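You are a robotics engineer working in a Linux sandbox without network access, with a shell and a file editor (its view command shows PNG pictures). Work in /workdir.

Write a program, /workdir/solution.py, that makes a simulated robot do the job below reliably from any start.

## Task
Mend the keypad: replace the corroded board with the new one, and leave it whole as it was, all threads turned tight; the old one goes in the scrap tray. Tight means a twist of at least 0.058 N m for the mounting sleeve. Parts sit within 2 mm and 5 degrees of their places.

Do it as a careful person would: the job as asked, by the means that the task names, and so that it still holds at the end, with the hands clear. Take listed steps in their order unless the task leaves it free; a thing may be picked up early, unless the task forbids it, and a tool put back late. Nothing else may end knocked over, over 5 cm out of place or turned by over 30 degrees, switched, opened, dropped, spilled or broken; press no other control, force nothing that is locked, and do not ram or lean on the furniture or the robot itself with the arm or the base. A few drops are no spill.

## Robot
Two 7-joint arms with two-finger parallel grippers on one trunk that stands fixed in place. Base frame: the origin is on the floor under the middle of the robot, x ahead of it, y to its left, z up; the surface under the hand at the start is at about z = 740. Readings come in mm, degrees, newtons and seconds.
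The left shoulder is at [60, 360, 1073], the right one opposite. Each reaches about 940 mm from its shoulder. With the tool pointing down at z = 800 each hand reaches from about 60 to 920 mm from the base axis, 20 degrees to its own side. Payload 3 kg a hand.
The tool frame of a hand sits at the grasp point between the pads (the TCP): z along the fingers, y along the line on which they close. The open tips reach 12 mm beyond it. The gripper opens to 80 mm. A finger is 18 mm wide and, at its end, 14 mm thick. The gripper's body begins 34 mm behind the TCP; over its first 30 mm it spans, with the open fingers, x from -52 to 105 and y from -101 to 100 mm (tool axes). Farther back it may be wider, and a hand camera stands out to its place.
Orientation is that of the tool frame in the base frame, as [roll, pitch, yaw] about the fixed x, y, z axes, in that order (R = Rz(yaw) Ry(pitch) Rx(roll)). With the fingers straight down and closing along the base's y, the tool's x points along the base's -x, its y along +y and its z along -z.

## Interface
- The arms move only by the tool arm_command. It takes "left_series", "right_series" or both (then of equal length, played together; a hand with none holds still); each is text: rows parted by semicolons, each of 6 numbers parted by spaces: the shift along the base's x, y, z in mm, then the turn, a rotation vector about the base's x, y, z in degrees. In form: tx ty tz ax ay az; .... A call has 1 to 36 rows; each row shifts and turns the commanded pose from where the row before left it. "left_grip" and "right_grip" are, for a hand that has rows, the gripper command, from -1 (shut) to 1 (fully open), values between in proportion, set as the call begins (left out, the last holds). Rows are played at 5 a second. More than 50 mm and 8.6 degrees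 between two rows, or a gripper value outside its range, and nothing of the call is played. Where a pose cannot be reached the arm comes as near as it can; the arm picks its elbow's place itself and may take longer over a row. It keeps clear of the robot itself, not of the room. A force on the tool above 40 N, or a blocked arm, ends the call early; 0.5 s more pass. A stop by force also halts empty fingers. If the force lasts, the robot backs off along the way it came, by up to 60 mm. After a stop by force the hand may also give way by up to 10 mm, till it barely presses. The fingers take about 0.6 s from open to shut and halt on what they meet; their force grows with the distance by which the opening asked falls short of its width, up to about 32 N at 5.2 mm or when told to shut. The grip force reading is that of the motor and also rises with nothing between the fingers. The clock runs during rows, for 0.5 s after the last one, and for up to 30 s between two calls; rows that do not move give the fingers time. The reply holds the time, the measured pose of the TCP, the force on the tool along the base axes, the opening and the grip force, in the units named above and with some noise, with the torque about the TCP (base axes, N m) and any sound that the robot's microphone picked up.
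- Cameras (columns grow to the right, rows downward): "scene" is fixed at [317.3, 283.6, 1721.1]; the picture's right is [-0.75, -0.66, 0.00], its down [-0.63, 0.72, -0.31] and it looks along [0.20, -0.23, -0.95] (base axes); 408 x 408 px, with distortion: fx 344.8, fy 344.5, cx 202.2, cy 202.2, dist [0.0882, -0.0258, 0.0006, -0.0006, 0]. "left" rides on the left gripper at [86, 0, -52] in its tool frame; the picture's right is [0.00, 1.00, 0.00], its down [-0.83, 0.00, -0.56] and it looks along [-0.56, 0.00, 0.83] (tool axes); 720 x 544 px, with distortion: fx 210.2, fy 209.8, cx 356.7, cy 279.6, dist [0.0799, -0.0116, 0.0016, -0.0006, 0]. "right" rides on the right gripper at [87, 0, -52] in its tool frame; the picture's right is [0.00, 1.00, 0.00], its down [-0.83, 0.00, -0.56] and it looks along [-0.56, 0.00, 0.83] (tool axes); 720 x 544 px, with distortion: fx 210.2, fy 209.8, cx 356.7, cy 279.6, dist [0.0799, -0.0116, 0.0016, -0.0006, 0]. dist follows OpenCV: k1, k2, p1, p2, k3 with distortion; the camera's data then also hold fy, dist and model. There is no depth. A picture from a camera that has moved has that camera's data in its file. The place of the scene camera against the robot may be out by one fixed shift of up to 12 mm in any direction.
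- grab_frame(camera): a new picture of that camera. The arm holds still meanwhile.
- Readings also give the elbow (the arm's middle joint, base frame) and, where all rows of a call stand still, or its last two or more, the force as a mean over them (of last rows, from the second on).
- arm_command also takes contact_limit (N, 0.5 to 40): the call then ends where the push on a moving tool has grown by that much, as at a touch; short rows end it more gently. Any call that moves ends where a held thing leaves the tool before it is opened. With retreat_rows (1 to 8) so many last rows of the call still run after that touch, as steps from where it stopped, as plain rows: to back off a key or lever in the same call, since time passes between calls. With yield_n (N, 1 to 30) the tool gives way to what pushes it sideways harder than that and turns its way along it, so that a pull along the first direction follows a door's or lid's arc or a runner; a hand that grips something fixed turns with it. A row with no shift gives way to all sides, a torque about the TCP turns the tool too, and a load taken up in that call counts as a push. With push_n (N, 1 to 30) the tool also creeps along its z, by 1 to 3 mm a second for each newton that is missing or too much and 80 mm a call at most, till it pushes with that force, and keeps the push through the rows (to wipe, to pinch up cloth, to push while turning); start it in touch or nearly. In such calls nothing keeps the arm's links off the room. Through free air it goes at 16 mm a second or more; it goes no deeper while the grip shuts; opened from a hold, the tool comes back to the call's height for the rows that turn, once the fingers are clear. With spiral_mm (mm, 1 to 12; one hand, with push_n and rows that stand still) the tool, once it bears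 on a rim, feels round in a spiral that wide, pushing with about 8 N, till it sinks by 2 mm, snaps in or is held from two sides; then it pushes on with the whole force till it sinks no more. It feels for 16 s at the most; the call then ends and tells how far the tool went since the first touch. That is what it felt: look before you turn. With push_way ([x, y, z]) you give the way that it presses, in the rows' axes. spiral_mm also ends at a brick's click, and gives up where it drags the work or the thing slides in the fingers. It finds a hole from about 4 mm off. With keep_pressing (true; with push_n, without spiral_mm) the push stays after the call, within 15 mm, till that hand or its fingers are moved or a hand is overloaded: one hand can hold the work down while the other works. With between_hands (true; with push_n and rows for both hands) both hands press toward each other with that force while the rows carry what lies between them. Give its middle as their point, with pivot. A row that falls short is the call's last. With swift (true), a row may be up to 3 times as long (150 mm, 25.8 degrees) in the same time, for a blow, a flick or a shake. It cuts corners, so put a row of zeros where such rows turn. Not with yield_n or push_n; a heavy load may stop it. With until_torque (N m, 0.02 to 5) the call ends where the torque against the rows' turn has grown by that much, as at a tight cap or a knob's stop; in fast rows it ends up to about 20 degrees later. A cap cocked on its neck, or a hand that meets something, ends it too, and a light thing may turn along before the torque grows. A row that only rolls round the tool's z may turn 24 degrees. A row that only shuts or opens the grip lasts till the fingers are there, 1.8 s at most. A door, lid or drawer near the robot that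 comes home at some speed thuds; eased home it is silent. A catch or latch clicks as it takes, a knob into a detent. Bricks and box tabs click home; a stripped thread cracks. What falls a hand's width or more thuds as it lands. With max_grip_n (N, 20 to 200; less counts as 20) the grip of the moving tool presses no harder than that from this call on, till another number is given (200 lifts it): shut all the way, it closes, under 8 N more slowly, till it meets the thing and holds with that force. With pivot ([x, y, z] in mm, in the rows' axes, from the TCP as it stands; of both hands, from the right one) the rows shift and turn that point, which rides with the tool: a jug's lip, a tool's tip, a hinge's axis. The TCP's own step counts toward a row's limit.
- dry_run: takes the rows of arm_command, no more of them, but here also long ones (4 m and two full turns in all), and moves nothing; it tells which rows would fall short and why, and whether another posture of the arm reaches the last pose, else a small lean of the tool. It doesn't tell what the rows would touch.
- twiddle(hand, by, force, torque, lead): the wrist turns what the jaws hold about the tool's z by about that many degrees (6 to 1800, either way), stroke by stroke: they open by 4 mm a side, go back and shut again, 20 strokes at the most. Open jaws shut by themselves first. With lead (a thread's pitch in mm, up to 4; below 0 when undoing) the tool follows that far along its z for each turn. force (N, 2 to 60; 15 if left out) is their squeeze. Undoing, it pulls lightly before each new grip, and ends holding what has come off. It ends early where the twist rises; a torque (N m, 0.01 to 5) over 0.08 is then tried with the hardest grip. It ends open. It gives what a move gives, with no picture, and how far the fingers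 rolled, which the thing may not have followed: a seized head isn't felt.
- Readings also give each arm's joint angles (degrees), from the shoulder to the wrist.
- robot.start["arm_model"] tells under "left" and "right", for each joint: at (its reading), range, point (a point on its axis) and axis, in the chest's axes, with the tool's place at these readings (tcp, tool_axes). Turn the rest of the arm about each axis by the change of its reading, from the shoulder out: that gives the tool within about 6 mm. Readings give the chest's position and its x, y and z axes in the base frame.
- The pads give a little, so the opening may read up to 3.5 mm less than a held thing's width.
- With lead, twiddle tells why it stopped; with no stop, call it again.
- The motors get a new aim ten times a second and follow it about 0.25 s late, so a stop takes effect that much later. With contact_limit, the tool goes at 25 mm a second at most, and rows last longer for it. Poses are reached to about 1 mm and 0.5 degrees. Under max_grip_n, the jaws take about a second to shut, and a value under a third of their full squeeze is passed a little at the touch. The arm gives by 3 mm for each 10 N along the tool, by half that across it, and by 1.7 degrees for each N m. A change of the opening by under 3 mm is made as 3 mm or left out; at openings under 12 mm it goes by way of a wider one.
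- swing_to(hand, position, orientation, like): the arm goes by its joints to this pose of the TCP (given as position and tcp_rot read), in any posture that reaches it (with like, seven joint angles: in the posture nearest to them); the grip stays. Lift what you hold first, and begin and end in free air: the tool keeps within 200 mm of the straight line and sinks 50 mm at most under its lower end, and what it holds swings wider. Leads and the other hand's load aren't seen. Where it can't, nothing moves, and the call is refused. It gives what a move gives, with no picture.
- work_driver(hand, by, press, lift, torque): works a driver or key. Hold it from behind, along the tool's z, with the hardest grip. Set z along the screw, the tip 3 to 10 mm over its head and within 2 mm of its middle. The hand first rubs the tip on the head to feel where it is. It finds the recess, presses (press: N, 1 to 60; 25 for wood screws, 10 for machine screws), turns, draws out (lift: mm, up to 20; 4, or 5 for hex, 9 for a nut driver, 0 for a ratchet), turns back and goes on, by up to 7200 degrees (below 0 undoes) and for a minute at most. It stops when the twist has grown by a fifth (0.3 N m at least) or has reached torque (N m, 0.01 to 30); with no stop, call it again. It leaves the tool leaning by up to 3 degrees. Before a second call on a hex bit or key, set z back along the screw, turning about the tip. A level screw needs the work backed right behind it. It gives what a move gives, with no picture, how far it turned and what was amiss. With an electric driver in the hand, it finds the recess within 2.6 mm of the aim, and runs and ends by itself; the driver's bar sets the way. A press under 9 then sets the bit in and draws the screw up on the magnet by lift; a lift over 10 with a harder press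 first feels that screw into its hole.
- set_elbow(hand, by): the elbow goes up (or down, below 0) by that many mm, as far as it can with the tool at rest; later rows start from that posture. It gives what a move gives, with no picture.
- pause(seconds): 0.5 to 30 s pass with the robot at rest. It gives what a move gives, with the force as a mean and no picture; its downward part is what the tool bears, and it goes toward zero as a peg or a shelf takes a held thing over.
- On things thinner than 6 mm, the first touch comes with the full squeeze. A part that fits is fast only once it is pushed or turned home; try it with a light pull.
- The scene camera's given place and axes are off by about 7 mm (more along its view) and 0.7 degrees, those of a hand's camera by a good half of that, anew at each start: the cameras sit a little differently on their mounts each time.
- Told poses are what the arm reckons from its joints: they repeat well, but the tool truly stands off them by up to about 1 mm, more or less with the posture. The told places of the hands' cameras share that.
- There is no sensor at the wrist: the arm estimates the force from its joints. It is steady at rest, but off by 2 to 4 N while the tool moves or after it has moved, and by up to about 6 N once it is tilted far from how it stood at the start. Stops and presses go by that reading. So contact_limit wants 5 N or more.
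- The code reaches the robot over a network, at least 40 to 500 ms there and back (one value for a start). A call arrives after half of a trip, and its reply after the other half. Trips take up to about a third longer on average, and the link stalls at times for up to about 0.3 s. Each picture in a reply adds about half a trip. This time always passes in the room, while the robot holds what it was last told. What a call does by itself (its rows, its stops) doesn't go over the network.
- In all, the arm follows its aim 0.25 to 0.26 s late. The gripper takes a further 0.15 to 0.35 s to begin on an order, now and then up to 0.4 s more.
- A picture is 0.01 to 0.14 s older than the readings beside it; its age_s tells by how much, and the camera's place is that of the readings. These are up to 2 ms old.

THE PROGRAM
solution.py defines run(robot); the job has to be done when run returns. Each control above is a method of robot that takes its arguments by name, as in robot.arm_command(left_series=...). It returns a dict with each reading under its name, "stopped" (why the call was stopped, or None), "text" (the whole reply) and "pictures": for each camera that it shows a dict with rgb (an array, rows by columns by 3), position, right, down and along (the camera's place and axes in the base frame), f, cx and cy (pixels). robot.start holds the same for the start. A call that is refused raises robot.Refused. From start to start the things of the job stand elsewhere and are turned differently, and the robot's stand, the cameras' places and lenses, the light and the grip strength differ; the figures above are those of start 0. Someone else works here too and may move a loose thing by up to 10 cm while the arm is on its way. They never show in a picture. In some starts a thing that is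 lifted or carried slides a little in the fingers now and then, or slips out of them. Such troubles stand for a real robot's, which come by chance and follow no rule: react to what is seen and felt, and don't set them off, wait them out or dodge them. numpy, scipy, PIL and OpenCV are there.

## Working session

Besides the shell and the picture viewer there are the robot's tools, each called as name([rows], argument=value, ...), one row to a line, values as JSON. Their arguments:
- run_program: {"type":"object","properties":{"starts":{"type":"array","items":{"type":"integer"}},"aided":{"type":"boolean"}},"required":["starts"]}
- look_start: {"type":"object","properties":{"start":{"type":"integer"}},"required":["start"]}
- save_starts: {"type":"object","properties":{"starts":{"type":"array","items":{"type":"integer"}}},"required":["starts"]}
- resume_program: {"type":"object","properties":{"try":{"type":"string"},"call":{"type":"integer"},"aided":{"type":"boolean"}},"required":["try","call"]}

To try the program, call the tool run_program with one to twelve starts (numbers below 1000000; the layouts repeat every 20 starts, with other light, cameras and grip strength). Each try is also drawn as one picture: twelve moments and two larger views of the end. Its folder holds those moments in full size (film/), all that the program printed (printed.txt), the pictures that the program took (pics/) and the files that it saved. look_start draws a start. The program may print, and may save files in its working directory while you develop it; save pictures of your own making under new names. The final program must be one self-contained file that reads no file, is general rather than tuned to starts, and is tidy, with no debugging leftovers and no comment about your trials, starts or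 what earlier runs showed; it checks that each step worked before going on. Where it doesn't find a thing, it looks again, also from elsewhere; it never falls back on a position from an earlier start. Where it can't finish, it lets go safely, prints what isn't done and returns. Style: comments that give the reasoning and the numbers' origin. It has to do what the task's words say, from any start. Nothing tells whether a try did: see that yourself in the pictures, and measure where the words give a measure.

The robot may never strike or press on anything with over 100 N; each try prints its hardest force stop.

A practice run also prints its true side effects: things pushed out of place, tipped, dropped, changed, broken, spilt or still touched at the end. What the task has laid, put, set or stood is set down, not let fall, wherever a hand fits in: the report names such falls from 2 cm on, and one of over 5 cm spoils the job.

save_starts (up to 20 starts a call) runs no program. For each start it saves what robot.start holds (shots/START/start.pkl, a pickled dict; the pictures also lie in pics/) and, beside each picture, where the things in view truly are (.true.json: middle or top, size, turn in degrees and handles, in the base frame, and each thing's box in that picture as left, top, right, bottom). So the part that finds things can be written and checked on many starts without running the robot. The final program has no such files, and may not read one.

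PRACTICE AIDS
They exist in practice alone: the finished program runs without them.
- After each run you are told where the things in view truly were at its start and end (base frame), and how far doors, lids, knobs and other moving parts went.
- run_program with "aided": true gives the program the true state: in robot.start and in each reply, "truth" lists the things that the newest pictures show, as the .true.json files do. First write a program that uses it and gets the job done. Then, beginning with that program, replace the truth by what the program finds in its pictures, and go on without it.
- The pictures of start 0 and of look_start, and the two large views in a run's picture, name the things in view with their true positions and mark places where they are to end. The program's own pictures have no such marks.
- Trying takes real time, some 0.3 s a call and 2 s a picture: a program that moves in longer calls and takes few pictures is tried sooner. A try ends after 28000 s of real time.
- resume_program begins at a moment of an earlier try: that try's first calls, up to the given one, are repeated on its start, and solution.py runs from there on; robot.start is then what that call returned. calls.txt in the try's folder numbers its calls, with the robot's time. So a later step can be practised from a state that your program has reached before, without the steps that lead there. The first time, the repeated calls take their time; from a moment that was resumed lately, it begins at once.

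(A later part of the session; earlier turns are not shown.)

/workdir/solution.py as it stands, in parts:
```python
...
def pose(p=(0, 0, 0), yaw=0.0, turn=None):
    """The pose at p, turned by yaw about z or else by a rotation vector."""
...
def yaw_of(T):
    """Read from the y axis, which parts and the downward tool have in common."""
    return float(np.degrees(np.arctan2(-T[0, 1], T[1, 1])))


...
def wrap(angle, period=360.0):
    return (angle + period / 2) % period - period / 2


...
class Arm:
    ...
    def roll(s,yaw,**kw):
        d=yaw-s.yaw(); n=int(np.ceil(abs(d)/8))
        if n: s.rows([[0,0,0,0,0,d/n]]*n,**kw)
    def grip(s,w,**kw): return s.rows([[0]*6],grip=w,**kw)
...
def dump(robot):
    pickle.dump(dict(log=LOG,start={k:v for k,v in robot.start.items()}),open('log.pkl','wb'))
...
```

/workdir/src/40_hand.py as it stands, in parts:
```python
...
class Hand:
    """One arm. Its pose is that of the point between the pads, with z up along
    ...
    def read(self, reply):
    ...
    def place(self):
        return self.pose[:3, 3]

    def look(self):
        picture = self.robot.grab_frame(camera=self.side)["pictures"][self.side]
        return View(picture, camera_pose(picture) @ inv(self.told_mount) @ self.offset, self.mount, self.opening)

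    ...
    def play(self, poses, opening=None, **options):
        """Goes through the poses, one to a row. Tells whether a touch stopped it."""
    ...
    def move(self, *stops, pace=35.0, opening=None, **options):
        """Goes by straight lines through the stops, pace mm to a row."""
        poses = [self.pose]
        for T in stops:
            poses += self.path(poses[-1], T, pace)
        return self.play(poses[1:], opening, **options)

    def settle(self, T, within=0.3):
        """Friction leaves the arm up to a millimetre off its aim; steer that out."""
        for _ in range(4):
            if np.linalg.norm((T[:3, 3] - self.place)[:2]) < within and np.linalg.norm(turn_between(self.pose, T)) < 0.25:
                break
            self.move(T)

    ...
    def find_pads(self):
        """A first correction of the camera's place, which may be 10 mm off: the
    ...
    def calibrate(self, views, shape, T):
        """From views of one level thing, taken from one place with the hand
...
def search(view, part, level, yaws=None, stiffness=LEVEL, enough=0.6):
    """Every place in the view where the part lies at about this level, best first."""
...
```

```bash
cd /workdir && cat > dev/log.py <<'E'


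# ======== dev logging
import pickle, sys, traceback
np.set_printoptions(precision=2,suppress=True,linewidth=220)
_LOG=open('log.txt','w'); _VIEWS=[]; _TRUTH=[[]]; _N=[0]
def note(*a): print(*a,file=_LOG,flush=True)
def show(T): return '%s y%.2f t%s'%(T[:3,3],yaw_of(T),np.degrees(T[:2,2]).round(1))
def _where(k=2):
    f=sys._getframe(k); names=[]
    while f and len(names)<9:
        n=f.f_code.co_name
        if n not in('play','_call','<module>','_look','run','_run','read','<listcomp>','<genexpr>','<lambda>'): names.append(n)
        if n in('run','_run'): break
        f=f.f_back
    return '<'.join(names[:4])
class _Spy:
    def __init__(s,robot): s._r=robot; s.start=robot.start; s.Refused=robot.Refused; _TRUTH[0]=robot.start.get('truth',[])
    def __getattr__(s,name):
        f=getattr(s._r,name)
        def _call(**kw):
            r=f(**kw); _N[0]+=1
            if name=='grab_frame': s.pic=r['pictures'][kw['camera']]; _TRUTH[0]=r.get('truth',[]); return r
            if name=='dry_run': note(_N[0],'dry',r['text'][:200]); return r
            side=kw.get('hand') or ('left' if 'left_series' in kw else 'right')
            extra=[l[:170] for l in r['text'].split('\n') if not l.startswith(('left_','right_','chest','time','left joints','right joints','truth'))]
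            rows=kw.get(side+'_series','').count(';')+1
            opt={k:round(v,2) if isinstance(v,float) else v for k,v in kw.items() if not k.endswith('series')}
            note(_N[0],'t%.0f'%r['time'],_where(),side[0],name if name!='arm_command' else 'r%d'%rows,opt or '',r[side+'_position'],'y%.1f'%wrap(r[side+'_tcp_rot'][2]-180),'w',r[side+'_gripper_width'],'g',r[side+'_grasp_force'],'F',r[side+'_wrist_force'],'M',r[side+'_moment'],extra or '')
            return r
        return _call
_plain_look=Hand.look
def _look(self):
    v=_plain_look(self)
    _VIEWS.append(dict(n=_N[0],tag=_where(),side=self.side,hand=v.hand,mount=self.mount,w=self.opening,at=np.array(self.robot.pic['position']),truth=_TRUTH[0]))
    pickle.dump(_VIEWS,open('views.pkl','wb')); note(_N[0],'look',len(_VIEWS)-1,_where(),self.side[0])
    return v
Hand.look=_look
def tget(name): return [t for t in _TRUTH[0] if t['name']==name and 'centre' in t]
def tr(*names):
    for t in _TRUTH[0]:
        if 'centre' in t and any(n in t['name'] for n in names): note('    T',t['name'],t['centre'],t['yaw'],t['tilt'])
_run=run
def run(robot):
    try: _run(_Spy(robot))
    except Exception: note(traceback.format_exc()); print(traceback.format_exc()[-600:])
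E
cat > dev/x_common.py <<'E'


def prepare(robot,sides=('left','right')):
    H={s:Hand(robot,s) for s in('left','right')}; L,R=H['left'],H['right']
    for h in H.values():
        h.move(pose((420,240*h.sign,max(h.place[2],1000))),pose((420,240*h.sign,980))); note('pads',h.find_pads())
    f=search(L.look(),PANEL,BENCH,np.arange(-30,31,3)); P=f[0][0]; note('panel',show(P),f[0][1]); PP={}
    for s in sides:
        h=H[s]; over=P@pose((0,STUDS[s],100)); views=[]
        h.move(over@pose((-80,0,60)))
        for yaw,w in ((120,80),(30,50),(-60,26)):
            h.move(over@pose(yaw=-h.sign*yaw),opening=w); views.append(h.look())
        Q=h.calibrate(views,PANEL.shape,P); note('cal',show(Q),h.offset[:2,3]); PP[s]=Q
        for v in views:
            v.hand=v.hand@h.offset; v.camera=v.hand@h.mount; T,q=fit([v],PANEL.shape,Q); note('  single',show(T),q)
        if s!=sides[-1]: h.move(P@pose((-120,h.sign*400,140)))
    return H,PP
E
cat > dev/x1.py <<'E'


def run(robot):
    kind={510:'A',486:'B',473:'C',641:'D',648:'E',495:'F'}[int([t for t in robot.start['truth'] if t['name']=='new board'][0]['centre'][0])]
    note('kind',kind); side='left' if kind=='E' else 'right'
    H,PP=prepare(robot,(side,)); h=H[side]; P=PP[side]; at=P@pose((0,STUDS[side],50))
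    def grab(yaw,dz=0,**kw):
        h.move(at@pose((0,0,dz),yaw),opening=24); h.settle(at@pose((0,0,dz),yaw)); h.grip(0,**kw)
    def peek():
        h.look(); tr('sleeve','panel')
    h.move(at@pose((0,0,30)),opening=24)
    if kind=='A':
        grab(0)
        for k in range(5): h.roll(2)
        peek()
        for k in range(25): h.roll(-2)
        peek()
        for k in range(6): h.roll(-8)
        peek(); h.grip(24); peek()
    if kind=='B':
        for thr,rate in ((0.05,4),(0.08,4),(0.12,4),(0.08,12),(0.15,12),(0.1,20)):
            y=tget('mounting sleeve'); grab(0); h.roll(100); h.roll(-170,rate=rate,until_torque=thr); note('stop at',thr,rate,yaw_of(h.pose),h.twist); peek()
            h.take=robot.pause(seconds=0.5); y=yaw_of(h.pose); h.grip(24); peek()
            at=at@pose(yaw=wrap(y-yaw_of(at),60))
    if kind=='C':
        grab(0); h.roll(60); h.grip(24); grab(0)
        h.read(robot.twiddle(hand=side,by=90,force=25,torque=0.07,lead=1)); peek()
        h.read(robot.twiddle(hand=side,by=30,force=25,torque=0.12,lead=1)); peek()
        h.read(robot.twiddle(hand=side,by=30,force=40,torque=0.3,lead=1)); peek()
    if kind=='F':
        grab(0,max_grip_n=20)
        for k in range(12): h.roll(-4)
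        peek()
        for k in range(5): h.roll(-10)
        h.grip(24); peek()
    if kind in 'DE':
        lo=-60 if side=='right' else -120
        for k in range(7):
            grab(lo,0.5*k); h.roll(180,1.0)
            if k<6: h.grip(24); h.roll(-180)
            if k in(0,4,5): peek()
        peek(); h.roll(60,1.0); top=h.pose
        for dz in (1,2,4): h.move(top@pose((0,0,dz)))
        peek(); h.move(top@pose((0,0,16)),pace=5); h.roll(-180 if side=='right' else -120); peek()
        up=at@pose((0,0,19),yaw_of(h.pose)-yaw_of(at))
        for d in ((0,0),(0.7,0),(-0.7,0),(0,1.2),(0,-1.2),(2,0),(0,-3)):
            T=pose((*d,0))@up; h.move(T); h.settle(T)
            s=h.move(h.pose@pose((0,0,-22)),pace=2,contact_limit=6); note('offset',d,'stop',s,h.place-at[:3,3]); peek()
            h.move(pose((0,0,up[2,3]-h.place[2]))@h.pose,pace=5)
        T=pose((2.5,1.5,-3))@up; h.move(T)
        h.play([h.pose]*10,push_n=6,spiral_mm=4); note('spiral',h.place-at[:3,3]); peek()
        h.grip(24); peek()
    h.move(h.pose@pose((0,0,40)),opening=30); h.look()
E
cat > mk.sh <<'E'
#!/bin/sh
cd /workdir; cat src/*.py "$@" dev/log.py > solution.py; python -m pyflakes solution.py 2>/dev/null | head; python -c "import ast;ast.parse(open('solution.py').read())"
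E
chmod +x mk.sh; ./mk.sh dev/x_common.py dev/x1.py
```

```text
(no output)
```

run_program(starts=[0,3,4,5,6,9], aided=true)

```text
start 0: the program ran to its end; ended at 61 s after 62 calls; force stops 0; side effects: none; picture: runs/008_start0/film.png
truly, at the start (base frame, mm): new board middle [510.0, -223.0, 753.0], turned -160.0 degrees; panel back plate middle [645.0, 100.0, 776.0], turned -90.0 degrees; mounting sleeve middle [645.0, 212.0, 784.0], turned -90.0 degrees; mounting sleeve middle [645.0, -32.0, 784.0], turned -90.0 degrees; scrap tray top [635.0, 390.0, 743.0], turned -90.0 degrees; spares rest middle [530.0, -155.0, 746.0], turned -60.0 degrees; keypad leaflet middle [857.0, 2.0, 873.0], turned -93.0 degrees; scrap tray middle [635.0, 390.0, 754.0], turned -90.0 degrees; returned keypad panel middle [645.0, 100.0, 766.0], turned -90.0 degrees
truly, at the end (base frame, mm): new board middle [510.0, -223.0, 753.0], turned -160.0 degrees; panel back plate middle [645.0, 100.0, 776.0], turned -90.0 degrees; mounting sleeve middle [645.0, 212.0, 784.0], turned -90.0 degrees; mounting sleeve middle [645.0, -32.0, 784.0], turned -122.0 degrees; scrap tray top [635.0, 390.0, 743.0], turned -90.0 degrees; returned keypad panel middle [645.0, 100.0, 766.0], turned -90.0 degrees; spares rest middle [530.0, -155.0, 746.0], turned -60.0 degrees; keypad leaflet middle [857.0, 2.0, 873.0], turned -93.0 degrees; scrap tray middle [635.0, 390.0, 754.0], turned -90.0 degrees

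start 3: the program ran to its end; ended at 122 s after 85 calls; force stops 0; side effects: none; picture: runs/008_start3/film.png
truly, at the start (base frame, mm): new board middle [486.0, -88.0, 746.0], turned 156.0 degrees; panel back plate middle [645.0, 100.0, 776.0], turned -90.0 degrees; mounting sleeve middle [645.0, 212.0, 784.0], turned -90.0 degrees; mounting sleeve middle [645.0, -32.0, 784.0], turned -90.0 degrees; scrap tray top [635.0, 390.0, 743.0], turned -90.0 degrees; spares rest middle [615.0, -165.0, 746.0], turned -90.0 degrees; returned keypad panel middle [645.0, 100.0, 766.0], turned -90.0 degrees; scrap tray middle [635.0, 390.0, 754.0], turned -90.0 degrees
truly, at the end (base frame, mm): new board middle [486.0, -88.0, 746.0], turned 156.0 degrees; panel back plate middle [645.0, 100.0, 776.0], turned -90.0 degrees; mounting sleeve middle [645.0, 212.0, 784.0], turned -90.0 degrees; mounting sleeve middle [645.0, -32.0, 785.0], turned -159.0 degrees; scrap tray top [635.0, 390.0, 743.0], turned -90.0 degrees; returned keypad panel middle [645.0, 100.0, 766.0], turned -90.0 degrees; spares rest middle [615.0, -165.0, 746.0], turned -90.0 degrees; keypad leaflet middle [905.0, 93.0, 873.0], turned -74.0 degrees; scrap tray middle [635.0, 390.0, 754.0], turned -90.0 degrees

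start 4: the program ran to its end; ended at 72 s after 35 calls; force stops 0; side effects: none; picture: runs/008_start4/film.png
truly, at the start (base frame, mm): new board middle [473.0, -166.0, 746.0], turned -140.0 degrees; panel back plate middle [645.0, 0.0, 776.0], turned -90.0 degrees; mounting sleeve middle [645.0, 112.0, 784.0], turned -90.0 degrees; mounting sleeve middle [645.0, -132.0, 784.0], turned -90.0 degrees; scrap tray top [635.0, 290.0, 743.0], turned -90.0 degrees; spares rest middle [615.0, -265.0, 746.0], turned -90.0 degrees; scrap tray middle [635.0, 290.0, 754.0], turned -90.0 degrees; returned keypad panel middle [645.0, 0.0, 766.0], turned -90.0 degrees
truly, at the end (base frame, mm): new board middle [473.0, -166.0, 746.0], turned -140.0 degrees; panel back plate middle [645.0, -1.0, 776.0], turned -90.0 degrees; mounting sleeve middle [645.0, 112.0, 784.0], turned -90.0 degrees; mounting sleeve middle [645.0, -132.0, 784.0], turned -113.0 degrees; scrap tray top [635.0, 290.0, 743.0], turned -90.0 degrees; returned keypad panel middle [645.0, 0.0, 766.0], turned -90.0 degrees; spares rest middle [615.0, -265.0, 746.0], turned -90.0 degrees; keypad leaflet middle [888.0, 86.0, 873.0], turned -72.0 degrees; scrap tray middle [635.0, 290.0, 754.0], turned -90.0 degrees

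start 5: the program ran to its end; ended at 17 s after 12 calls; force stops 0; side effects: none; picture: runs/008_start5/film.png
truly, at the start (base frame, mm): new board middle [641.0, -261.0, 754.0], turned -149.0 degrees; panel back plate middle [645.0, 0.0, 776.0], turned -90.0 degrees; mounting sleeve middle [645.0, 112.0, 784.0], turned -90.0 degrees; mounting sleeve middle [645.0, -132.0, 784.0], turned -90.0 degrees; scrap tray top [635.0, 290.0, 743.0], turned -90.0 degrees; spares rest middle [655.0, -307.0, 746.0], turned -59.0 degrees; scrap tray middle [635.0, 290.0, 754.0], turned -90.0 degrees; returned keypad panel middle [645.0, 0.0, 766.0], turned -90.0 degrees; keypad leaflet middle [858.0, 129.0, 873.0], turned -76.0 degrees
truly, at the end (base frame, mm): new board middle [641.0, -261.0, 754.0], turned -149.0 degrees; panel back plate middle [645.0, 0.0, 776.0], turned -90.0 degrees; mounting sleeve middle [645.0, 112.0, 784.0], turned -90.0 degrees; mounting sleeve middle [645.0, -132.0, 784.0], turned -90.0 degrees; scrap tray top [635.0, 290.0, 743.0], turned -90.0 degrees; returned keypad panel middle [645.0, 0.0, 766.0], turned -90.0 degrees; spares rest middle [655.0, -307.0, 746.0], turned -59.0 degrees; scrap tray middle [635.0, 290.0, 754.0], turned -90.0 degrees; keypad leaflet middle [858.0, 129.0, 873.0], turned -76.0 degrees
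t))
         ~~~~^^^^^^^^^^^^^
  File "solution.py", line 590, in run
    H,PP=prepare(robot,(side,)); h=H[side]; P=PP[side]; at=P@pose((0,STUDS[side],50))
         ~~~~~~~^^^^^^^^^^^^^^^
  File "solution.py", line 580, in prepare
    Q=h.calibrate(views,PANEL.shape,P); note('cal',show(Q),h.offset[:2,3]); PP[s]=Q
                                                   ~~~~^^^
  File "solution.py", line 645, in show
    def show(T): return '%s y%.2f t%s'%(T[:3,3],yaw_of(T),np.degrees(T[:2,2]).round(1))
                                        ~^^^^^^
TypeError: 'NoneType' object is not subscriptable

start 6: the program ran to its end; ended at 152 s after 139 calls; force stops 0; side effects: none; picture: runs/008_start6/film.png
truly, at the start (base frame, mm): new board middle [648.0, -292.0, 755.0], turned -60.0 degrees; panel back plate middle [595.0, 0.0, 776.0], turned -90.0 degrees; mounting sleeve middle [595.0, 112.0, 784.0], turned -90.0 degrees; mounting sleeve middle [595.0, -132.0, 784.0], turned -90.0 degrees; scrap tray top [585.0, 290.0, 743.0], turned -90.0 degrees; scrap tray middle [585.0, 290.0, 754.0], turned -90.0 degrees; spares rest middle [694.0, -294.0, 746.0], turned -68.0 degrees; returned keypad panel middle [595.0, 0.0, 766.0], turned -90.0 degrees; keypad leaflet middle [817.0, 32.0, 873.0], turned -76.0 degrees
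truly, at the end (base frame, mm): new board middle [648.0, -292.0, 755.0], turned -60.0 degrees; panel back plate middle [595.0, 1.0, 776.0], turned -90.0 degrees; mounting sleeve middle [595.0, 113.0, 787.0], turned 31.0 degrees; mounting sleeve middle [595.0, -131.0, 784.0], turned -90.0 degrees; scrap tray top [585.0, 290.0, 743.0], turned -90.0 degrees; returned keypad panel middle [595.0, 1.0, 766.0], turned -90.0 degrees; scrap tray middle [585.0, 290.0, 754.0], turned -90.0 degrees; keypad leaflet middle [817.0, 32.0, 873.0], turned -76.0 degrees; spares rest middle [694.0, -294.0, 746.0], turned -68.0 degrees

start 9: the program ran to its end; ended at 50 s after 41 calls; force stops 0; side effects: none; picture: runs/008_start9/film.png
truly, at the start (base frame, mm): new board middle [495.0, -77.0, 749.0], turned -65.0 degrees; panel back plate middle [595.0, 150.0, 776.0], turned -90.0 degrees; mounting sleeve middle [595.0, 262.0, 784.0], turned -90.0 degrees; mounting sleeve middle [595.0, 18.0, 784.0], turned -90.0 degrees; scrap tray top [585.0, 440.0, 743.0], turned -90.0 degrees; spares rest middle [576.0, -100.0, 746.0], turned -120.0 degrees; scrap tray middle [585.0, 440.0, 754.0], turned -90.0 degrees; returned keypad panel middle [595.0, 150.0, 766.0], turned -90.0 degrees; keypad leaflet middle [795.0, 153.0, 873.0], turned -92.0 degrees
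truly, at the end (base frame, mm): new board middle [495.0, -77.0, 749.0], turned -65.0 degrees; panel back plate middle [595.0, 151.0, 776.0], turned -90.0 degrees; mounting sleeve middle [595.0, 262.0, 784.0], turned -90.0 degrees; mounting sleeve middle [595.0, 18.0, 784.0], turned -110.0 degrees; scrap tray top [585.0, 440.0, 743.0], turned -90.0 degrees; spares rest middle [576.0, -100.0, 746.0], turned -120.0 degrees; returned keypad panel middle [595.0, 150.0, 766.0], turned -90.0 degrees; keypad leaflet middle [795.0, 153.0, 873.0], turned -92.0 degrees; scrap tray middle [585.0, 440.0, 754.0], turned -90.0 degrees
```

```bash
cd /workdir; cut -c1-200 runs/008_start0/log.txt | sed 's/_run//; s/<prepare//' | grep -v 'T returned\|T panel\|212.0' ; echo; cut -c1-200 runs/008_start9/log.txt | tail -32 | grep -v 'T returned\|T panel\|262.0'
```

```text
kind A
1 t1 move l r4  [419.6, 240.2, 980.2] y0.1 w 80.1 g 0.0 F [1.1, 1.4, 0.1] M [0.04, -0.05, 0.03] 
2 look 0 find_pads l
pads True
3 t4 move r r10  [419.9, -240.0, 979.7] y0.0 w 80.1 g 0.0 F [-1.2, -0.7, -0.6] M [-0.01, -0.08, 0.0] 
4 look 1 find_pads r
pads True
5 look 2 prepare l
panel [648.1   97.83 740.16] y0.20 t[-0.  0.] 0.6788157264941947
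6 t8 move r r8  [568.9, -33.5, 900.2] y0.0 w 80.1 g 0.0 F [-0.3, -0.2, -1.0] M [-0.14, 0.0, -0.03] 
7 t12 move r r16 {'right_grip': 1.0} [649.0, -34.5, 840.4] y120.5 w 80.1 g 0.0 F [-1.4, 0.1, -0.4] M [-0.09, -0.22, 0.04] 
8 look 3 prepare r
9 t15 move r r12 {'right_grip': 0.25} [649.5, -34.0, 840.0] y30.1 w 49.9 g 0.0 F [-2.0, 0.0, -0.2] M [-0.15, -0.23, 0.07] 
10 look 4 prepare r
11 t18 move r r12 {'right_grip': -0.35} [647.6, -34.0, 840.2] y-59.9 w 26.0 g 0.1 F [-1.7, -0.1, -0.2] M [-0.17, -0.15, -0.05] 
12 look 5 prepare r
cal [644.74  99.7  739.53] y-0.10 t[-0.  0.] [ 0.53 -0.26]
  single [645.03  99.11 739.8 ] y-0.22 t[-0.  0.] 0.8280505266060026
  single [644.69  99.77 739.6 ] y-0.10 t[0. 0.] 0.9358745222117243
  single [644.8   99.73 739.33] y-0.13 t[ 0. -0.] 0.9867376121190877
13 t21 move r r8 {'right_grip': -0.4} [644.3, -32.3, 819.3] y-0.1 w 22.9 g 0.1 F [-1.0, -0.1, -0.8] M [-0.07, -0.08, -0.02] 
14 t22 move<grab r r1 {'right_grip': -0.4} [644.1, -31.8, 789.8] y0.0 w 22.9 g 0.0 F [-0.6, 0.4, 0.0] M [-0.22, 0.05, 0.01] 
15 t22 move<settle<grab r r1  [643.9, -32.0, 789.3] y0.0 w 22.9 g 0.1 F [-2.0, -0.4, -0.3] M [-0.18, -0.24, 0.04] 
16 t23 move<settle<grab r r1  [643.8, -31.8, 789.2] y0.0 w 22.9 g 0.0 F [-1.9, -0.4, -0.4] M [-0.18, -0.23, 0.04] 
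17 t24 move<settle<grab r r1  [644.2, -32.0, 789.5] y-0.5 w 22.9 g 0.0 F [-1.8, 0.4, 0.3] M [-0.19, -0.14, 0.0] 
18 t25 move<settle<grab r r1  [644.1, -32.3, 789.4] y0.0 w 22.9 g 0.1 F [-2.6, 0.1, -0.5] M [-0.1, -0.25, 0.09] 
19 t26 grip<grab r r1 {'right_grip': -1.0} [643.9, -31.8, 789.5] y0.0 w 13.8 g 31.8 F [-3.2, 0.2, 0.4] M [-0.15, -0.14, 0.04] 
20 t27 roll r r1  [643.9, -31.9, 789.5] y2.0 w 13.8 g 31.8 F [-3.2, 1.1, -1.5] M [-0.38, -0.42, 0.1] 
21 t28 roll r r1  [643.9, -31.9, 789.5] y3.8 w 13.8 g 32.5 F [-2.4, 0.1, 0.2] M [-0.22, -0.36, 0.07] 
22 t29 roll r r1  [643.9, -31.9, 789.5] y6.1 w 13.8 g 31.5 F [-2.2, 0.5, -0.9] M [-0.2, -0.23, 0.15] 
23 t30 roll r r1  [643.9, -31.9, 789.5] y8.1 w 13.8 g 31.4 F [-2.6, -0.6, -0.5] M [-0.17, -0.25, 0.06] 
24 t30 roll r r1  [643.9, -32.0, 789.5] y9.9 w 13.8 g 31.6 F [-1.9, -0.5, -0.5] M [-0.13, -0.18, 0.11] 
25 look 6 peek r
    T mounting sleeve [645.0, -32.0, 785.0] -80.0 0
26 t32 roll r r1  [643.9, -31.9, 789.5] y7.9 w 13.8 g 32.2 F [-0.9, -0.3, -0.8] M [-0.06, -0.15, -0.07] 
27 t32 roll r r1  [643.9, -31.9, 789.5] y6.0 w 13.8 g 32.5 F [-1.8, -0.2, -1.0] M [-0.12, -0.16, -0.15] 
28 t33 roll r r1  [643.9, -31.9, 789.5] y4.0 w 13.8 g 31.9 F [-1.0, -0.8, 0.0] M [0.01, -0.19, -0.05] 
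29 t34 roll r r1  [643.9, -31.9, 789.5] y2.0 w 13.8 g 32.0 F [-1.5, -0.4, -0.4] M [-0.03, -0.18, 0.11] 
30 t35 roll r r1  [643.9, -31.9, 789.5] y0.2 w 13.8 g 31.8 F [-2.6, 0.1, -0.1] M [-0.22, -0.35, 0.05] 
31 t36 roll r r1  [643.9, -31.9, 789.5] y-1.8 w 13.8 g 32.5 F [-3.6, -0.7, 1.1] M [-0.21, -0.27, 0.0] 
32 t37 roll r r1  [643.6, -31.9, 789.5] y-4.0 w 13.8 g 31.8 F [-2.3, -1.1, 0.1] M [0.23, -0.14, -0.02] 
33 t38 roll r r1  [643.5, -32.0, 789.5] y-6.0 w 13.8 g 31.7 F [-2.7, 0.6, 0.2] M [-0.19, 0.01, 0.15] 
34 t39 roll r r1  [643.4, -32.0, 789.5] y-7.7 w 13.8 g 32.8 F [-1.9, -0.5, 1.2] M [0.06, 0.17, 0.1] 
35 t40 roll r r1  [643.4, -32.0, 789.5] y-9.6 w 13.8 g 32.7 F [-2.5, -0.8, 1.2] M [-0.29, -0.27, 0.09] 
36 t40 roll r r1  [643.4, -32.1, 789.5] y-11.6 w 13.8 g 31.8 F [-3.7, -0.7, 1.2] M [-0.15, -0.23, 0.3] 
37 t41 roll r r1  [643.4, -32.1, 789.5] y-13.4 w 13.8 g 31.8 F [2.5, 0.8, -0.8] M [-0.02, -0.13, 0.05] 
38 t42 roll r r1  [643.4, -32.1, 789.5] y-15.4 w 13.8 g 31.8 F [2.1, 0.0, -0.2] M [-0.13, 0.0, 0.28] 
39 t43 roll r r1  [643.4, -32.0, 789.5] y-17.3 w 13.8 g 31.7 F [0.8, -0.7, -0.6] M [0.12, 0.06, 0.29] 
40 t44 roll r r1  [643.4, -32.0, 789.5] y-19.5 w 13.8 g 31.9 F [-0.6, -0.2, 0.3] M [-0.11, 0.18, 0.38] 
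41 t45 roll r r1  [643.4, -32.0, 789.5] y-21.3 w 13.8 g 32.3 F [-4.1, -1.0, 1.9] M [-0.1, -0.26, 0.28] 
42 t46 roll r r1  [643.4, -32.0, 789.5] y-23.3 w 13.8 g 32.7 F [0.7, -0.6, -0.2] M [0.04, 0.0, 0.27] 
43 t47 roll r r1  [643.4, -32.0, 789.5] y-25.3 w 13.8 g 31.7 F [-0.4, -1.3, -0.5] M [-0.05, -0.03, 0.41] 
44 t47 roll r r1  [643.5, -32.0, 789.4] y-27.4 w 13.8 g 31.5 F [-1.8, -0.7, -0.8] M [0.05, -0.25, 0.57] 
45 t48 roll r r1  [643.5, -31.9, 789.4] y-29.1 w 13.8 g 31.4 F [-2.8, -1.4, 0.0] M [0.06, -0.23, 0.5] 
46 t49 roll r r1  [643.5, -31.9, 789.4] y-31.0 w 13.8 g 32.1 F [-1.5, -0.8, -0.4] M [0.09, -0.12, 0.32] 
47 t50 roll r r1  [643.3, -31.8, 789.4] y-33.2 w 14.3 g 32.2 F [-3.4, 0.6, 1.1] M [-0.15, -0.14, 0.36] 
48 t51 roll r r1  [643.5, -31.9, 789.4] y-35.1 w 14.3 g 32.1 F [-3.9, 1.2, 1.1] M [-0.09, -0.13, 0.54] 
49 t52 roll r r1  [643.4, -31.8, 789.4] y-37.1 w 14.6 g 31.6 F [-1.0, -0.6, 0.8] M [0.01, -0.11, 0.51] 
50 t53 roll r r1  [643.4, -31.8, 789.4] y-38.8 w 14.8 g 32.0 F [-4.0, -0.8, 1.1] M [0.16, -0.14, 0.54] 
51 look 7 peek r
    T mounting sleeve [645.0, -32.0, 784.0] -122.0 0
52 t54 roll r r1  [643.7, -32.0, 789.4] y-47.2 w 15.6 g 31.5 F [-2.6, 0.5, -0.5] M [-0.05, -0.14, 0.41] 
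53 t55 roll r r1  [643.2, -31.2, 789.3] y-55.4 w 15.9 g 32.3 F [-2.5, 3.3, -0.8] M [-0.28, 0.01, 0.48] 
54 t55 roll r r1  [643.6, -31.5, 789.3] y-63.7 w 16.1 g 31.6 F [-2.9, 1.4, 0.3] M [-0.44, 0.02, 0.17] 
55 t56 roll r r1  [643.9, -32.1, 789.4] y-71.8 w 15.9 g 31.7 F [-2.1, 0.4, -1.3] M [-0.07, 0.08, 0.23] 
56 t57 roll r r1  [643.7, -31.4, 789.5] y-79.7 w 15.3 g 32.1 F [-3.1, 1.0, 0.8] M [-0.1, -0.08, 0.02] 
57 t58 roll r r1  [643.9, -30.3, 789.4] y-87.9 w 14.3 g 32.4 F [-3.8, 5.2, -0.6] M [-0.37, 0.19, -0.08] 
58 look 8 peek r
    T mounting sleeve [645.0, -32.0, 784.0] -122.0 0
59 t60 grip r r1 {'right_grip': -0.4} [644.2, -30.3, 789.4] y-88.2 w 24.2 g 0.0 F [-2.2, -0.8, -0.6] M [-0.12, -0.22, -0.02] 
60 look 9 peek r
    T mounting sleeve [645.0, -32.0, 784.0] -122.0 0
61 t61 move r r2 {'right_grip': -0.25} [644.7, -32.6, 829.2] y-88.1 w 30.4 g 0.1 F [-0.1, -0.2, -0.8] M [-0.04, 0.05, -0.01] 
62 look 10  r

18 t27 move<settle<grab r r1  [594.5, 17.7, 789.8] y-0.3 w 22.9 g 0.0 F [-1.8, -0.2, -0.8] M [0.2, -0.25, 0.2] 
19 t28 grip<grab r r1 {'max_grip_n': 20, 'right_grip': -1.0} [594.8, 17.9, 789.9] y-0.2 w 14.1 g 19.3 F [-1.9, -0.3, -0.6] M [0.08, -0.27, 0.17] 
20 t29 roll r r1  [594.7, 17.8, 789.9] y-4.2 w 14.1 g 19.5 F [-2.9, -0.6, 0.9] M [0.2, -0.1, 0.28] 
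21 t30 roll r r1  [594.5, 17.8, 789.9] y-8.2 w 14.1 g 18.8 F [-2.6, -1.7, 0.1] M [0.2, -0.29, 0.22] 
22 t31 roll r r1  [594.5, 17.8, 789.9] y-11.9 w 14.1 g 19.2 F [-1.9, 0.4, -0.6] M [0.01, 0.06, 0.22] 
23 t32 roll r r1  [594.8, 17.9, 789.9] y-15.7 w 14.1 g 18.9 F [-1.3, -0.2, -0.3] M [-0.14, -0.2, 0.35] 
24 t33 roll r r1  [594.8, 17.8, 789.9] y-19.9 w 14.1 g 19.6 F [-0.2, 0.1, -1.1] M [-0.09, -0.14, 0.36] 
25 t34 roll r r1  [594.9, 17.6, 789.9] y-23.6 w 14.4 g 21.0 F [-0.9, 0.9, -1.5] M [0.04, -0.02, 0.38] 
26 t35 roll r r1  [595.1, 17.6, 789.7] y-27.7 w 14.8 g 22.7 F [-0.4, -0.1, -2.4] M [-0.02, -0.1, 0.34] 
27 t36 roll r r1  [595.2, 17.7, 789.7] y-32.1 w 15.2 g 20.1 F [-3.2, -1.0, -1.5] M [0.0, -0.04, 0.22] 
28 t37 roll r r1  [595.3, 17.5, 789.7] y-35.7 w 15.5 g 21.3 F [-0.9, -0.2, -1.5] M [-0.01, -0.23, 0.23] 
29 t38 roll r r1  [595.3, 17.5, 789.7] y-40.0 w 15.9 g 21.8 F [-3.0, -2.4, -1.3] M [-0.06, -0.3, 0.38] 
30 t39 roll r r1  [595.6, 17.2, 789.7] y-43.8 w 15.9 g 22.4 F [-3.1, -3.1, -0.8] M [-0.01, -0.11, 0.31] 
31 t40 roll r r1  [595.9, 16.9, 789.8] y-48.0 w 15.9 g 22.6 F [-3.1, -3.2, -1.1] M [-0.15, -0.18, 0.09] 
32 look 6 peek r
    T mounting sleeve [595.0, 18.0, 784.0] -110.0 0
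33 t41 roll r r1  [596.3, 16.7, 789.8] y-58.2 w 15.9 g 22.3 F [-1.8, -4.2, -0.9] M [-0.04, -0.05, 0.02] 
34 t42 roll r r1  [595.5, 17.6, 789.6] y-68.3 w 15.2 g 19.8 F [-4.3, -2.0, -0.1] M [-0.05, -0.22, -0.02] 
35 t44 roll r r1  [595.7, 16.4, 789.7] y-78.2 w 14.1 g 18.1 F [-4.4, -3.1, 0.4] M [-0.15, -0.12, -0.16] 
36 t44 roll r r1  [595.4, 16.8, 789.7] y-87.9 w 14.8 g 22.0 F [-7.1, -4.5, 1.9] M [0.0, -0.08, 0.31] 
37 t46 roll r r1  [595.1, 17.1, 789.6] y-98.1 w 15.5 g 21.1 F [-6.5, -2.9, -1.1] M [0.25, -0.25, 0.18] 
38 t48 grip r r1 {'right_grip': -0.4} [595.1, 17.1, 789.7] y-98.1 w 23.7 g 0.0 F [-1.8, 2.0, -1.4] M [0.11, -0.36, -0.04] 
39 look 7 peek r
    T mounting sleeve [595.0, 18.0, 784.0] -110.0 0
40 t50 move r r2 {'right_grip': -0.25} [596.0, 18.1, 830.0] y-98.1 w 29.6 g 0.1 F [-1.0, 1.3, -1.6] M [-0.09, 0.08, -0.06] 
41 look 8  r
```

```bash
cd /workdir && tail -n +19 runs/008_start3/log.txt | grep -v 'T returned\|T panel\|212.0\|look\|settle' | cut -c1-260 ; echo; tail -n +19 runs/008_start4/log.txt | grep -v 'T returned\|T panel\|112.0\|look\|settle' | cut -c1-500; head -20 runs/008_start5/log.txt | cut -c1-200
```

```text
  single [644.98  99.33 741.31] y0.14 t[-0.  0.] 0.8589940447489421
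  single [645.32  98.76 740.94] y-0.02 t[-0.  0.] 0.937112333979542
13 t23 move r r8 {'right_grip': -0.4} [644.5, -32.8, 822.2] y0.4 w 23.0 g 0.0 F [-0.9, 0.9, 0.6] M [-0.31, 0.05, 0.17] 
14 t24 move<grab r r1 {'right_grip': -0.4} [644.4, -31.0, 791.6] y-0.3 w 23.0 g 0.0 F [-1.9, -0.3, 0.2] M [0.11, -0.16, -0.04] 
19 t30 grip<grab r r1 {'right_grip': -1.0} [644.3, -31.6, 790.9] y0.2 w 13.9 g 39.1 F [-0.8, -0.7, -1.2] M [0.01, -0.13, -0.09] 
20 t32 roll r r5  [644.6, -32.7, 791.3] y100.5 w 13.9 g 39.3 F [0.7, 2.7, -0.1] M [-0.14, 0.09, -0.15] 
21 t33 roll r r36 {'until_torque': 0.05} [644.6, -32.8, 791.3] y98.7 w 13.9 g 38.6 F [-1.5, 1.1, 0.2] M [0.01, -0.08, -0.11] ['stopped in row 2 (right hand): the torque grew by the amount asked; the commanded pose is now the measured one']
stop at 0.05 4 98.70017453301381 -0.11
    T mounting sleeve [645.0, -32.0, 785.0] 9.0 0
23 t35  r pause {'seconds': 0.5} [644.6, -32.8, 791.3] y98.6 w 13.9 g 39.0 F [-1.3, 0.2, -0.2] M [0.02, -0.05, -0.11] 
24 t36 grip r r1 {'right_grip': -0.4} [644.6, -32.8, 791.3] y98.6 w 23.8 g 0.1 F [-1.2, 0.3, -0.3] M [0.02, -0.06, -0.1] 
    T mounting sleeve [645.0, -32.0, 785.0] 9.0 0
26 t41 move<grab r r16 {'right_grip': -0.4} [645.2, -31.1, 791.2] y-21.3 w 23.8 g 0.0 F [-0.1, 0.2, 0.2] M [-0.06, 0.05, -0.06] 
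31 t46 grip<grab r r1 {'right_grip': -1.0} [644.0, -31.8, 790.7] y-21.5 w 13.9 g 38.5 F [-0.5, -0.3, -0.7] M [0.09, 0.14, -0.08] 
32 t48 roll r r5  [644.4, -32.6, 791.1] y79.0 w 13.9 g 38.8 F [2.6, 1.9, 0.1] M [-0.13, -0.18, 0.08] 
33 t52 roll r r36 {'until_torque': 0.08} [644.0, -32.3, 791.0] y32.3 w 13.9 g 38.7 F [1.4, -0.6, -0.9] M [-0.16, 0.14, 0.08] ['stopped in row 14 (right hand): the torque grew by the amount asked; the commanded pose is now the measured one']
stop at 0.08 4 32.300000000000004 0.08
    T mounting sleeve [645.0, -32.0, 785.0] 62.0 0
35 t54  r pause {'seconds': 0.5} [644.0, -32.3, 791.0] y32.1 w 13.9 g 39.3 F [1.3, -0.2, -1.0] M [-0.14, 0.14, 0.09] 
36 t56 grip r r1 {'right_grip': -0.4} [644.1, -32.3, 791.0] y32.1 w 23.8 g 0.1 F [1.2, 0.0, -1.0] M [-0.13, 0.15, 0.08] 
    T mounting sleeve [645.0, -32.0, 785.0] 62.0 0
38 t59 move<grab r r8 {'right_grip': -0.4} [644.6, -32.1, 790.9] y-27.5 w 23.8 g 0.1 F [0.4, 0.0, -0.8] M [-0.06, 0.08, -0.11] 
43 t64 grip<grab r r1 {'right_grip': -1.0} [644.8, -31.6, 791.5] y-27.5 w 14.1 g 38.6 F [-2.1, -0.5, -1.5] M [-0.13, -0.21, 0.06] 
44 t66 roll r r5  [644.6, -32.0, 791.5] y72.7 w 13.9 g 39.5 F [0.4, 2.8, 0.8] M [-0.06, -0.05, -0.09] 
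45 t68 roll r r36 {'until_torque': 0.12} [644.6, -32.0, 791.4] y53.8 w 13.9 g 39.1 F [-2.1, 1.6, -0.2] M [-0.07, 0.07, 0.11] ['stopped in row 7 (right hand): the torque grew by the amount asked; the commanded pose is now the measured one']
stop at 0.12 4 53.79965093290906 0.11
    T mounting sleeve [645.0, -32.0, 785.0] 144.0 0
47 t70  r pause {'seconds': 0.5} [644.6, -32.0, 791.4] y53.7 w 13.9 g 38.7 F [-1.3, 0.8, -0.6] M [-0.02, 0.1, 0.1] 
48 t72 grip r r1 {'right_grip': -0.4} [644.7, -32.0, 791.5] y53.7 w 23.9 g 0.1 F [-1.0, 0.4, -0.8] M [-0.07, 0.06, 0.1] 
    T mounting sleeve [645.0, -32.0, 785.0] 144.0 0
50 t74 move<grab r r8 {'right_grip': -0.4} [644.1, -31.5, 792.4] y-6.5 w 23.9 g 0.1 F [-0.1, 0.3, 1.3] M [0.0, 0.06, -0.09] 
55 t80 grip<grab r r1 {'right_grip': -1.0} [645.0, -31.6, 791.2] y-6.0 w 13.9 g 39.4 F [-0.8, -1.0, -2.3] M [-0.05, 0.04, -0.23] 
56 t82 roll r r5  [644.6, -31.9, 791.5] y94.3 w 13.9 g 39.0 F [0.0, 3.7, -0.6] M [-0.24, 0.09, -0.1] 
57 t83 roll r r15 {'until_torque': 0.08} [644.7, -31.8, 791.5] y85.9 w 13.9 g 38.6 F [0.8, 2.1, -0.1] M [-0.17, 0.14, -0.19] ['stopped in row 3 (right hand): the torque grew by the amount asked; the commanded pose is now the measured one']
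stop at 0.08 12 85.9 -0.19
    T mounting sleeve [645.0, -32.0, 785.0] -124.0 0
59 t85  r pause {'seconds': 0.5} [644.7, -31.8, 791.5] y85.8 w 13.9 g 38.8 F [0.5, 1.6, -0.2] M [-0.14, 0.14, -0.18] 
60 t86 grip r r1 {'right_grip': -0.4} [644.7, -31.9, 791.5] y85.7 w 23.8 g 0.0 F [0.8, 1.4, -0.1] M [-0.13, 0.16, -0.19] 
    T mounting sleeve [645.0, -32.0, 785.0] -124.0 0
62 t91 move<grab r r15 {'right_grip': -0.4} [645.0, -30.5, 791.8] y-34.4 w 23.8 g 0.0 F [1.0, 0.3, -0.4] M [-0.18, 0.21, 0.02] 
65 t94 grip<grab r r1 {'right_grip': -1.0} [645.1, -31.7, 791.2] y-34.1 w 13.9 g 39.4 F [1.4, 0.5, -1.2] M [-0.14, 0.18, 0.08] 
66 t96 roll r r5  [644.6, -31.7, 791.5] y66.1 w 13.9 g 38.3 F [3.2, 5.3, -0.2] M [0.12, 0.09, 0.17] 
67 t100 roll r r15 {'until_torque': 0.15} [645.6, -31.7, 790.8] y-104.2 w 13.9 g 39.0 F [-1.9, -2.4, 0.7] M [-0.1, 0.15, 0.1] 
stop at 0.15 12 -104.2 0.1
    T mounting sleeve [646.0, -32.0, 785.0] 166.0 0
69 t102  r pause {'seconds': 0.5} [645.6, -31.7, 790.8] y-104.2 w 13.9 g 38.8 F [-2.2, -1.3, 1.0] M [-0.1, 0.18, 0.1] 
70 t103 grip r r1 {'right_grip': -0.4} [646.4, -31.4, 790.8] y-104.2 w 23.9 g 0.0 F [-0.7, 0.9, -0.1] M [-0.17, -0.05, 0.14] 
    T mounting sleeve [645.0, -32.0, 785.0] 166.0 0
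72 t106 move<grab r r8 {'right_grip': -0.4} [645.0, -31.4, 791.3] y-43.7 w 23.9 g 0.0 F [-1.2, -0.1, -0.3] M [-0.19, -0.11, 0.04] 
77 t112 grip<grab r r1 {'right_grip': -1.0} [645.2, -31.3, 790.7] y-44.4 w 13.9 g 39.1 F [0.2, 0.4, 0.1] M [-0.2, -0.01, 0.17] 
78 t114 roll r r5  [644.4, -31.7, 791.1] y56.0 w 13.9 g 38.9 F [2.2, 3.7, -1.0] M [-0.38, 0.03, -0.02] 
79 t116 roll r r9 {'until_torque': 0.1} [644.4, -31.9, 791.0] y-9.0 w 13.9 g 39.6 F [1.6, 1.6, -0.8] M [-0.21, 0.33, 0.07] ['stopped in row 5 (right hand): the torque grew by the amount asked; the commanded pose is now the measured one']
stop at 0.1 20 -9.000174533013814 0.07
    T mounting sleeve [645.0, -32.0, 785.0] -159.0 0
81 t118  r pause {'seconds': 0.5} [644.4, -31.9, 791.0] y-8.8 w 13.9 g 38.8 F [-0.1, 0.3, -0.7] M [-0.15, 0.19, 0.08] 
82 t119 grip r r1 {'right_grip': -0.4} [644.4, -31.8, 791.0] y-8.8 w 23.8 g 0.0 F [-0.1, 0.7, -0.8] M [-0.18, 0.18, 0.08] 
    T mounting sleeve [645.0, -32.0, 785.0] -159.0 0
84 t121 move r r2 {'right_grip': -0.25} [643.9, -32.1, 830.6] y-8.8 w 29.8 g 0.1 F [0.0, 0.4, -0.3] M [-0.02, 0.11, 0.13] 

  single [644.43  -0.44 740.41] y0.03 t[0. 0.] 0.9434513987378871
  single [644.77  -0.5  740.05] y-0.19 t[0. 0.] 0.9541381958427779
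13 t18 move r r8 {'right_grip': -0.4} [645.3, -131.8, 820.8] y0.3 w 23.0 g 0.1 F [0.4, 0.0, 0.2] M [-0.04, -0.03, 0.17] 
14 t19 move<grab r r1 {'right_grip': -0.4} [645.1, -131.8, 791.2] y0.2 w 23.0 g 0.0 F [0.3, 0.2, -0.7] M [-0.15, -0.21, -0.01] 
19 t23 grip<grab r r1 {'right_grip': -1.0} [644.5, -132.8, 790.0] y-0.3 w 14.0 g 33.9 F [0.5, 0.6, -0.5] M [0.26, -0.23, -0.08] 
20 t24 roll r r3  [644.4, -132.9, 790.1] y60.1 w 14.0 g 34.5 F [0.6, -2.1, -1.2] M [-0.17, 0.06, -0.03] 
21 t26 grip r r1 {'right_grip': -0.4} [644.4, -132.8, 790.2] y60.0 w 23.8 g 0.0 F [0.2, -0.3, -1.1] M [0.08, 0.03, -0.01] 
22 t28 move<grab r r8 {'right_grip': -0.4} [644.9, -130.9, 790.1] y-0.1 w 23.8 g 0.0 F [0.1, -0.1, -0.2] M [0.06, -0.12, -0.08] 
27 t32 grip<grab r r1 {'right_grip': -1.0} [645.0, -132.4, 790.7] y-0.3 w 14.0 g 34.2 F [1.1, 0.6, -0.2] M [0.0, -0.03, 0.04] 
28 t46  r twiddle {'hand': 'right', 'by': 90, 'force': 25, 'torque': 0.07, 'lead': 1} [645.0, -132.8, 790.5] y-64.0 w 23.0 g 0.1 F [2.0, 0.8, -1.3] M [-0.12, 0.24, -0.01] ['fingers rolled: 63.0', 'strokes: 3', 'stopped: the twist at the wrist rose to the torque asked for']
    T mounting sleeve [645.0, -132.0, 784.0] -94.0 0
30 t58  r twiddle {'hand': 'right', 'by': 30, 'force': 25, 'torque': 0.12, 'lead': 1} [645.0, -132.9, 790.5] y-73.3 w 23.0 g 0.1 F [0.7, -0.1, -1.3] M [-0.01, -0.11, 0.04] ['fingers rolled: 2.0', 'strokes: 2', 'stopped: the twist at the wrist rose to the torque asked for']
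    T mounting sleeve [645.0, -132.0, 784.0] -104.0 0
32 t71  r twiddle {'hand': 'right', 'by': 30, 'force': 40, 'torque': 0.3, 'lead': 1} [644.9, -132.9, 790.5] y-82.9 w 23.0 g 0.0 F [0.9, 0.4, -1.2] M [-0.06, -0.08, 0.04] ['fingers rolled: 2.0', 'strokes: 2', 'stopped: the twist at the wrist rose to the torque asked for']
    T mounting sleeve [645.0, -132.0, 784.0] -113.0 0
34 t72 move r r2 {'right_grip': -0.25} [644.8, -132.7, 830.7] y-82.9 w 29.9 g 0.1 F [0.6, 0.4, -0.9] M [0.02, 0.02, -0.04] 
kind D
1 t2 move<prepare l r5  [419.7, 239.6, 979.4] y0.0 w 80.0 g 0.0 F [-1.8, -1.5, -2.6] M [0.03, -0.26, 0.0] 
2 look 0 find_pads<prepare l
pads True
3 t4 move<prepare r r8  [419.6, -240.0, 979.4] y0.0 w 80.0 g 0.1 F [-0.5, 1.5, 2.2] M [-0.15, -0.16, 0.01] 
4 look 1 find_pads<prepare r
pads True
5 look 2 prepare l
panel [649.88  -3.89 740.15] y0.86 t[-0.  0.] 0.8323437208385138
6 t7 move<prepare r r6  [572.0, -136.6, 900.5] y0.9 w 80.0 g 0.1 F [-0.7, 0.1, 2.6] M [0.15, -0.24, -0.25] 
7 t11 move<prepare r r16 {'right_grip': 1.0} [652.1, -137.6, 840.3] y121.0 w 80.0 g 0.1 F [-1.5, 1.6, 2.4] M [0.1, -0.1, -0.2] 
8 look 3 prepare r
9 t14 move<prepare r r12 {'right_grip': 0.25} [652.6, -136.3, 839.9] y30.7 w 50.0 g 0.0 F [-0.9, 0.9, 2.9] M [-0.04, -0.2, -0.12] 
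10 look 4 prepare r
11 t17 move<prepare r r12 {'right_grip': -0.35} [651.5, -135.8, 840.2] y-59.4 w 26.0 g 0.2 F [0.9, 1.4, 1.4] M [-0.2, 0.17, -0.21] 
12 look 5 prepare r
Traceback (most recent call last):
  File "solution.py", line 682, in run
    try: _run(_Spy(robot))
         ~~~~^^^^^^^^^^^^^
```

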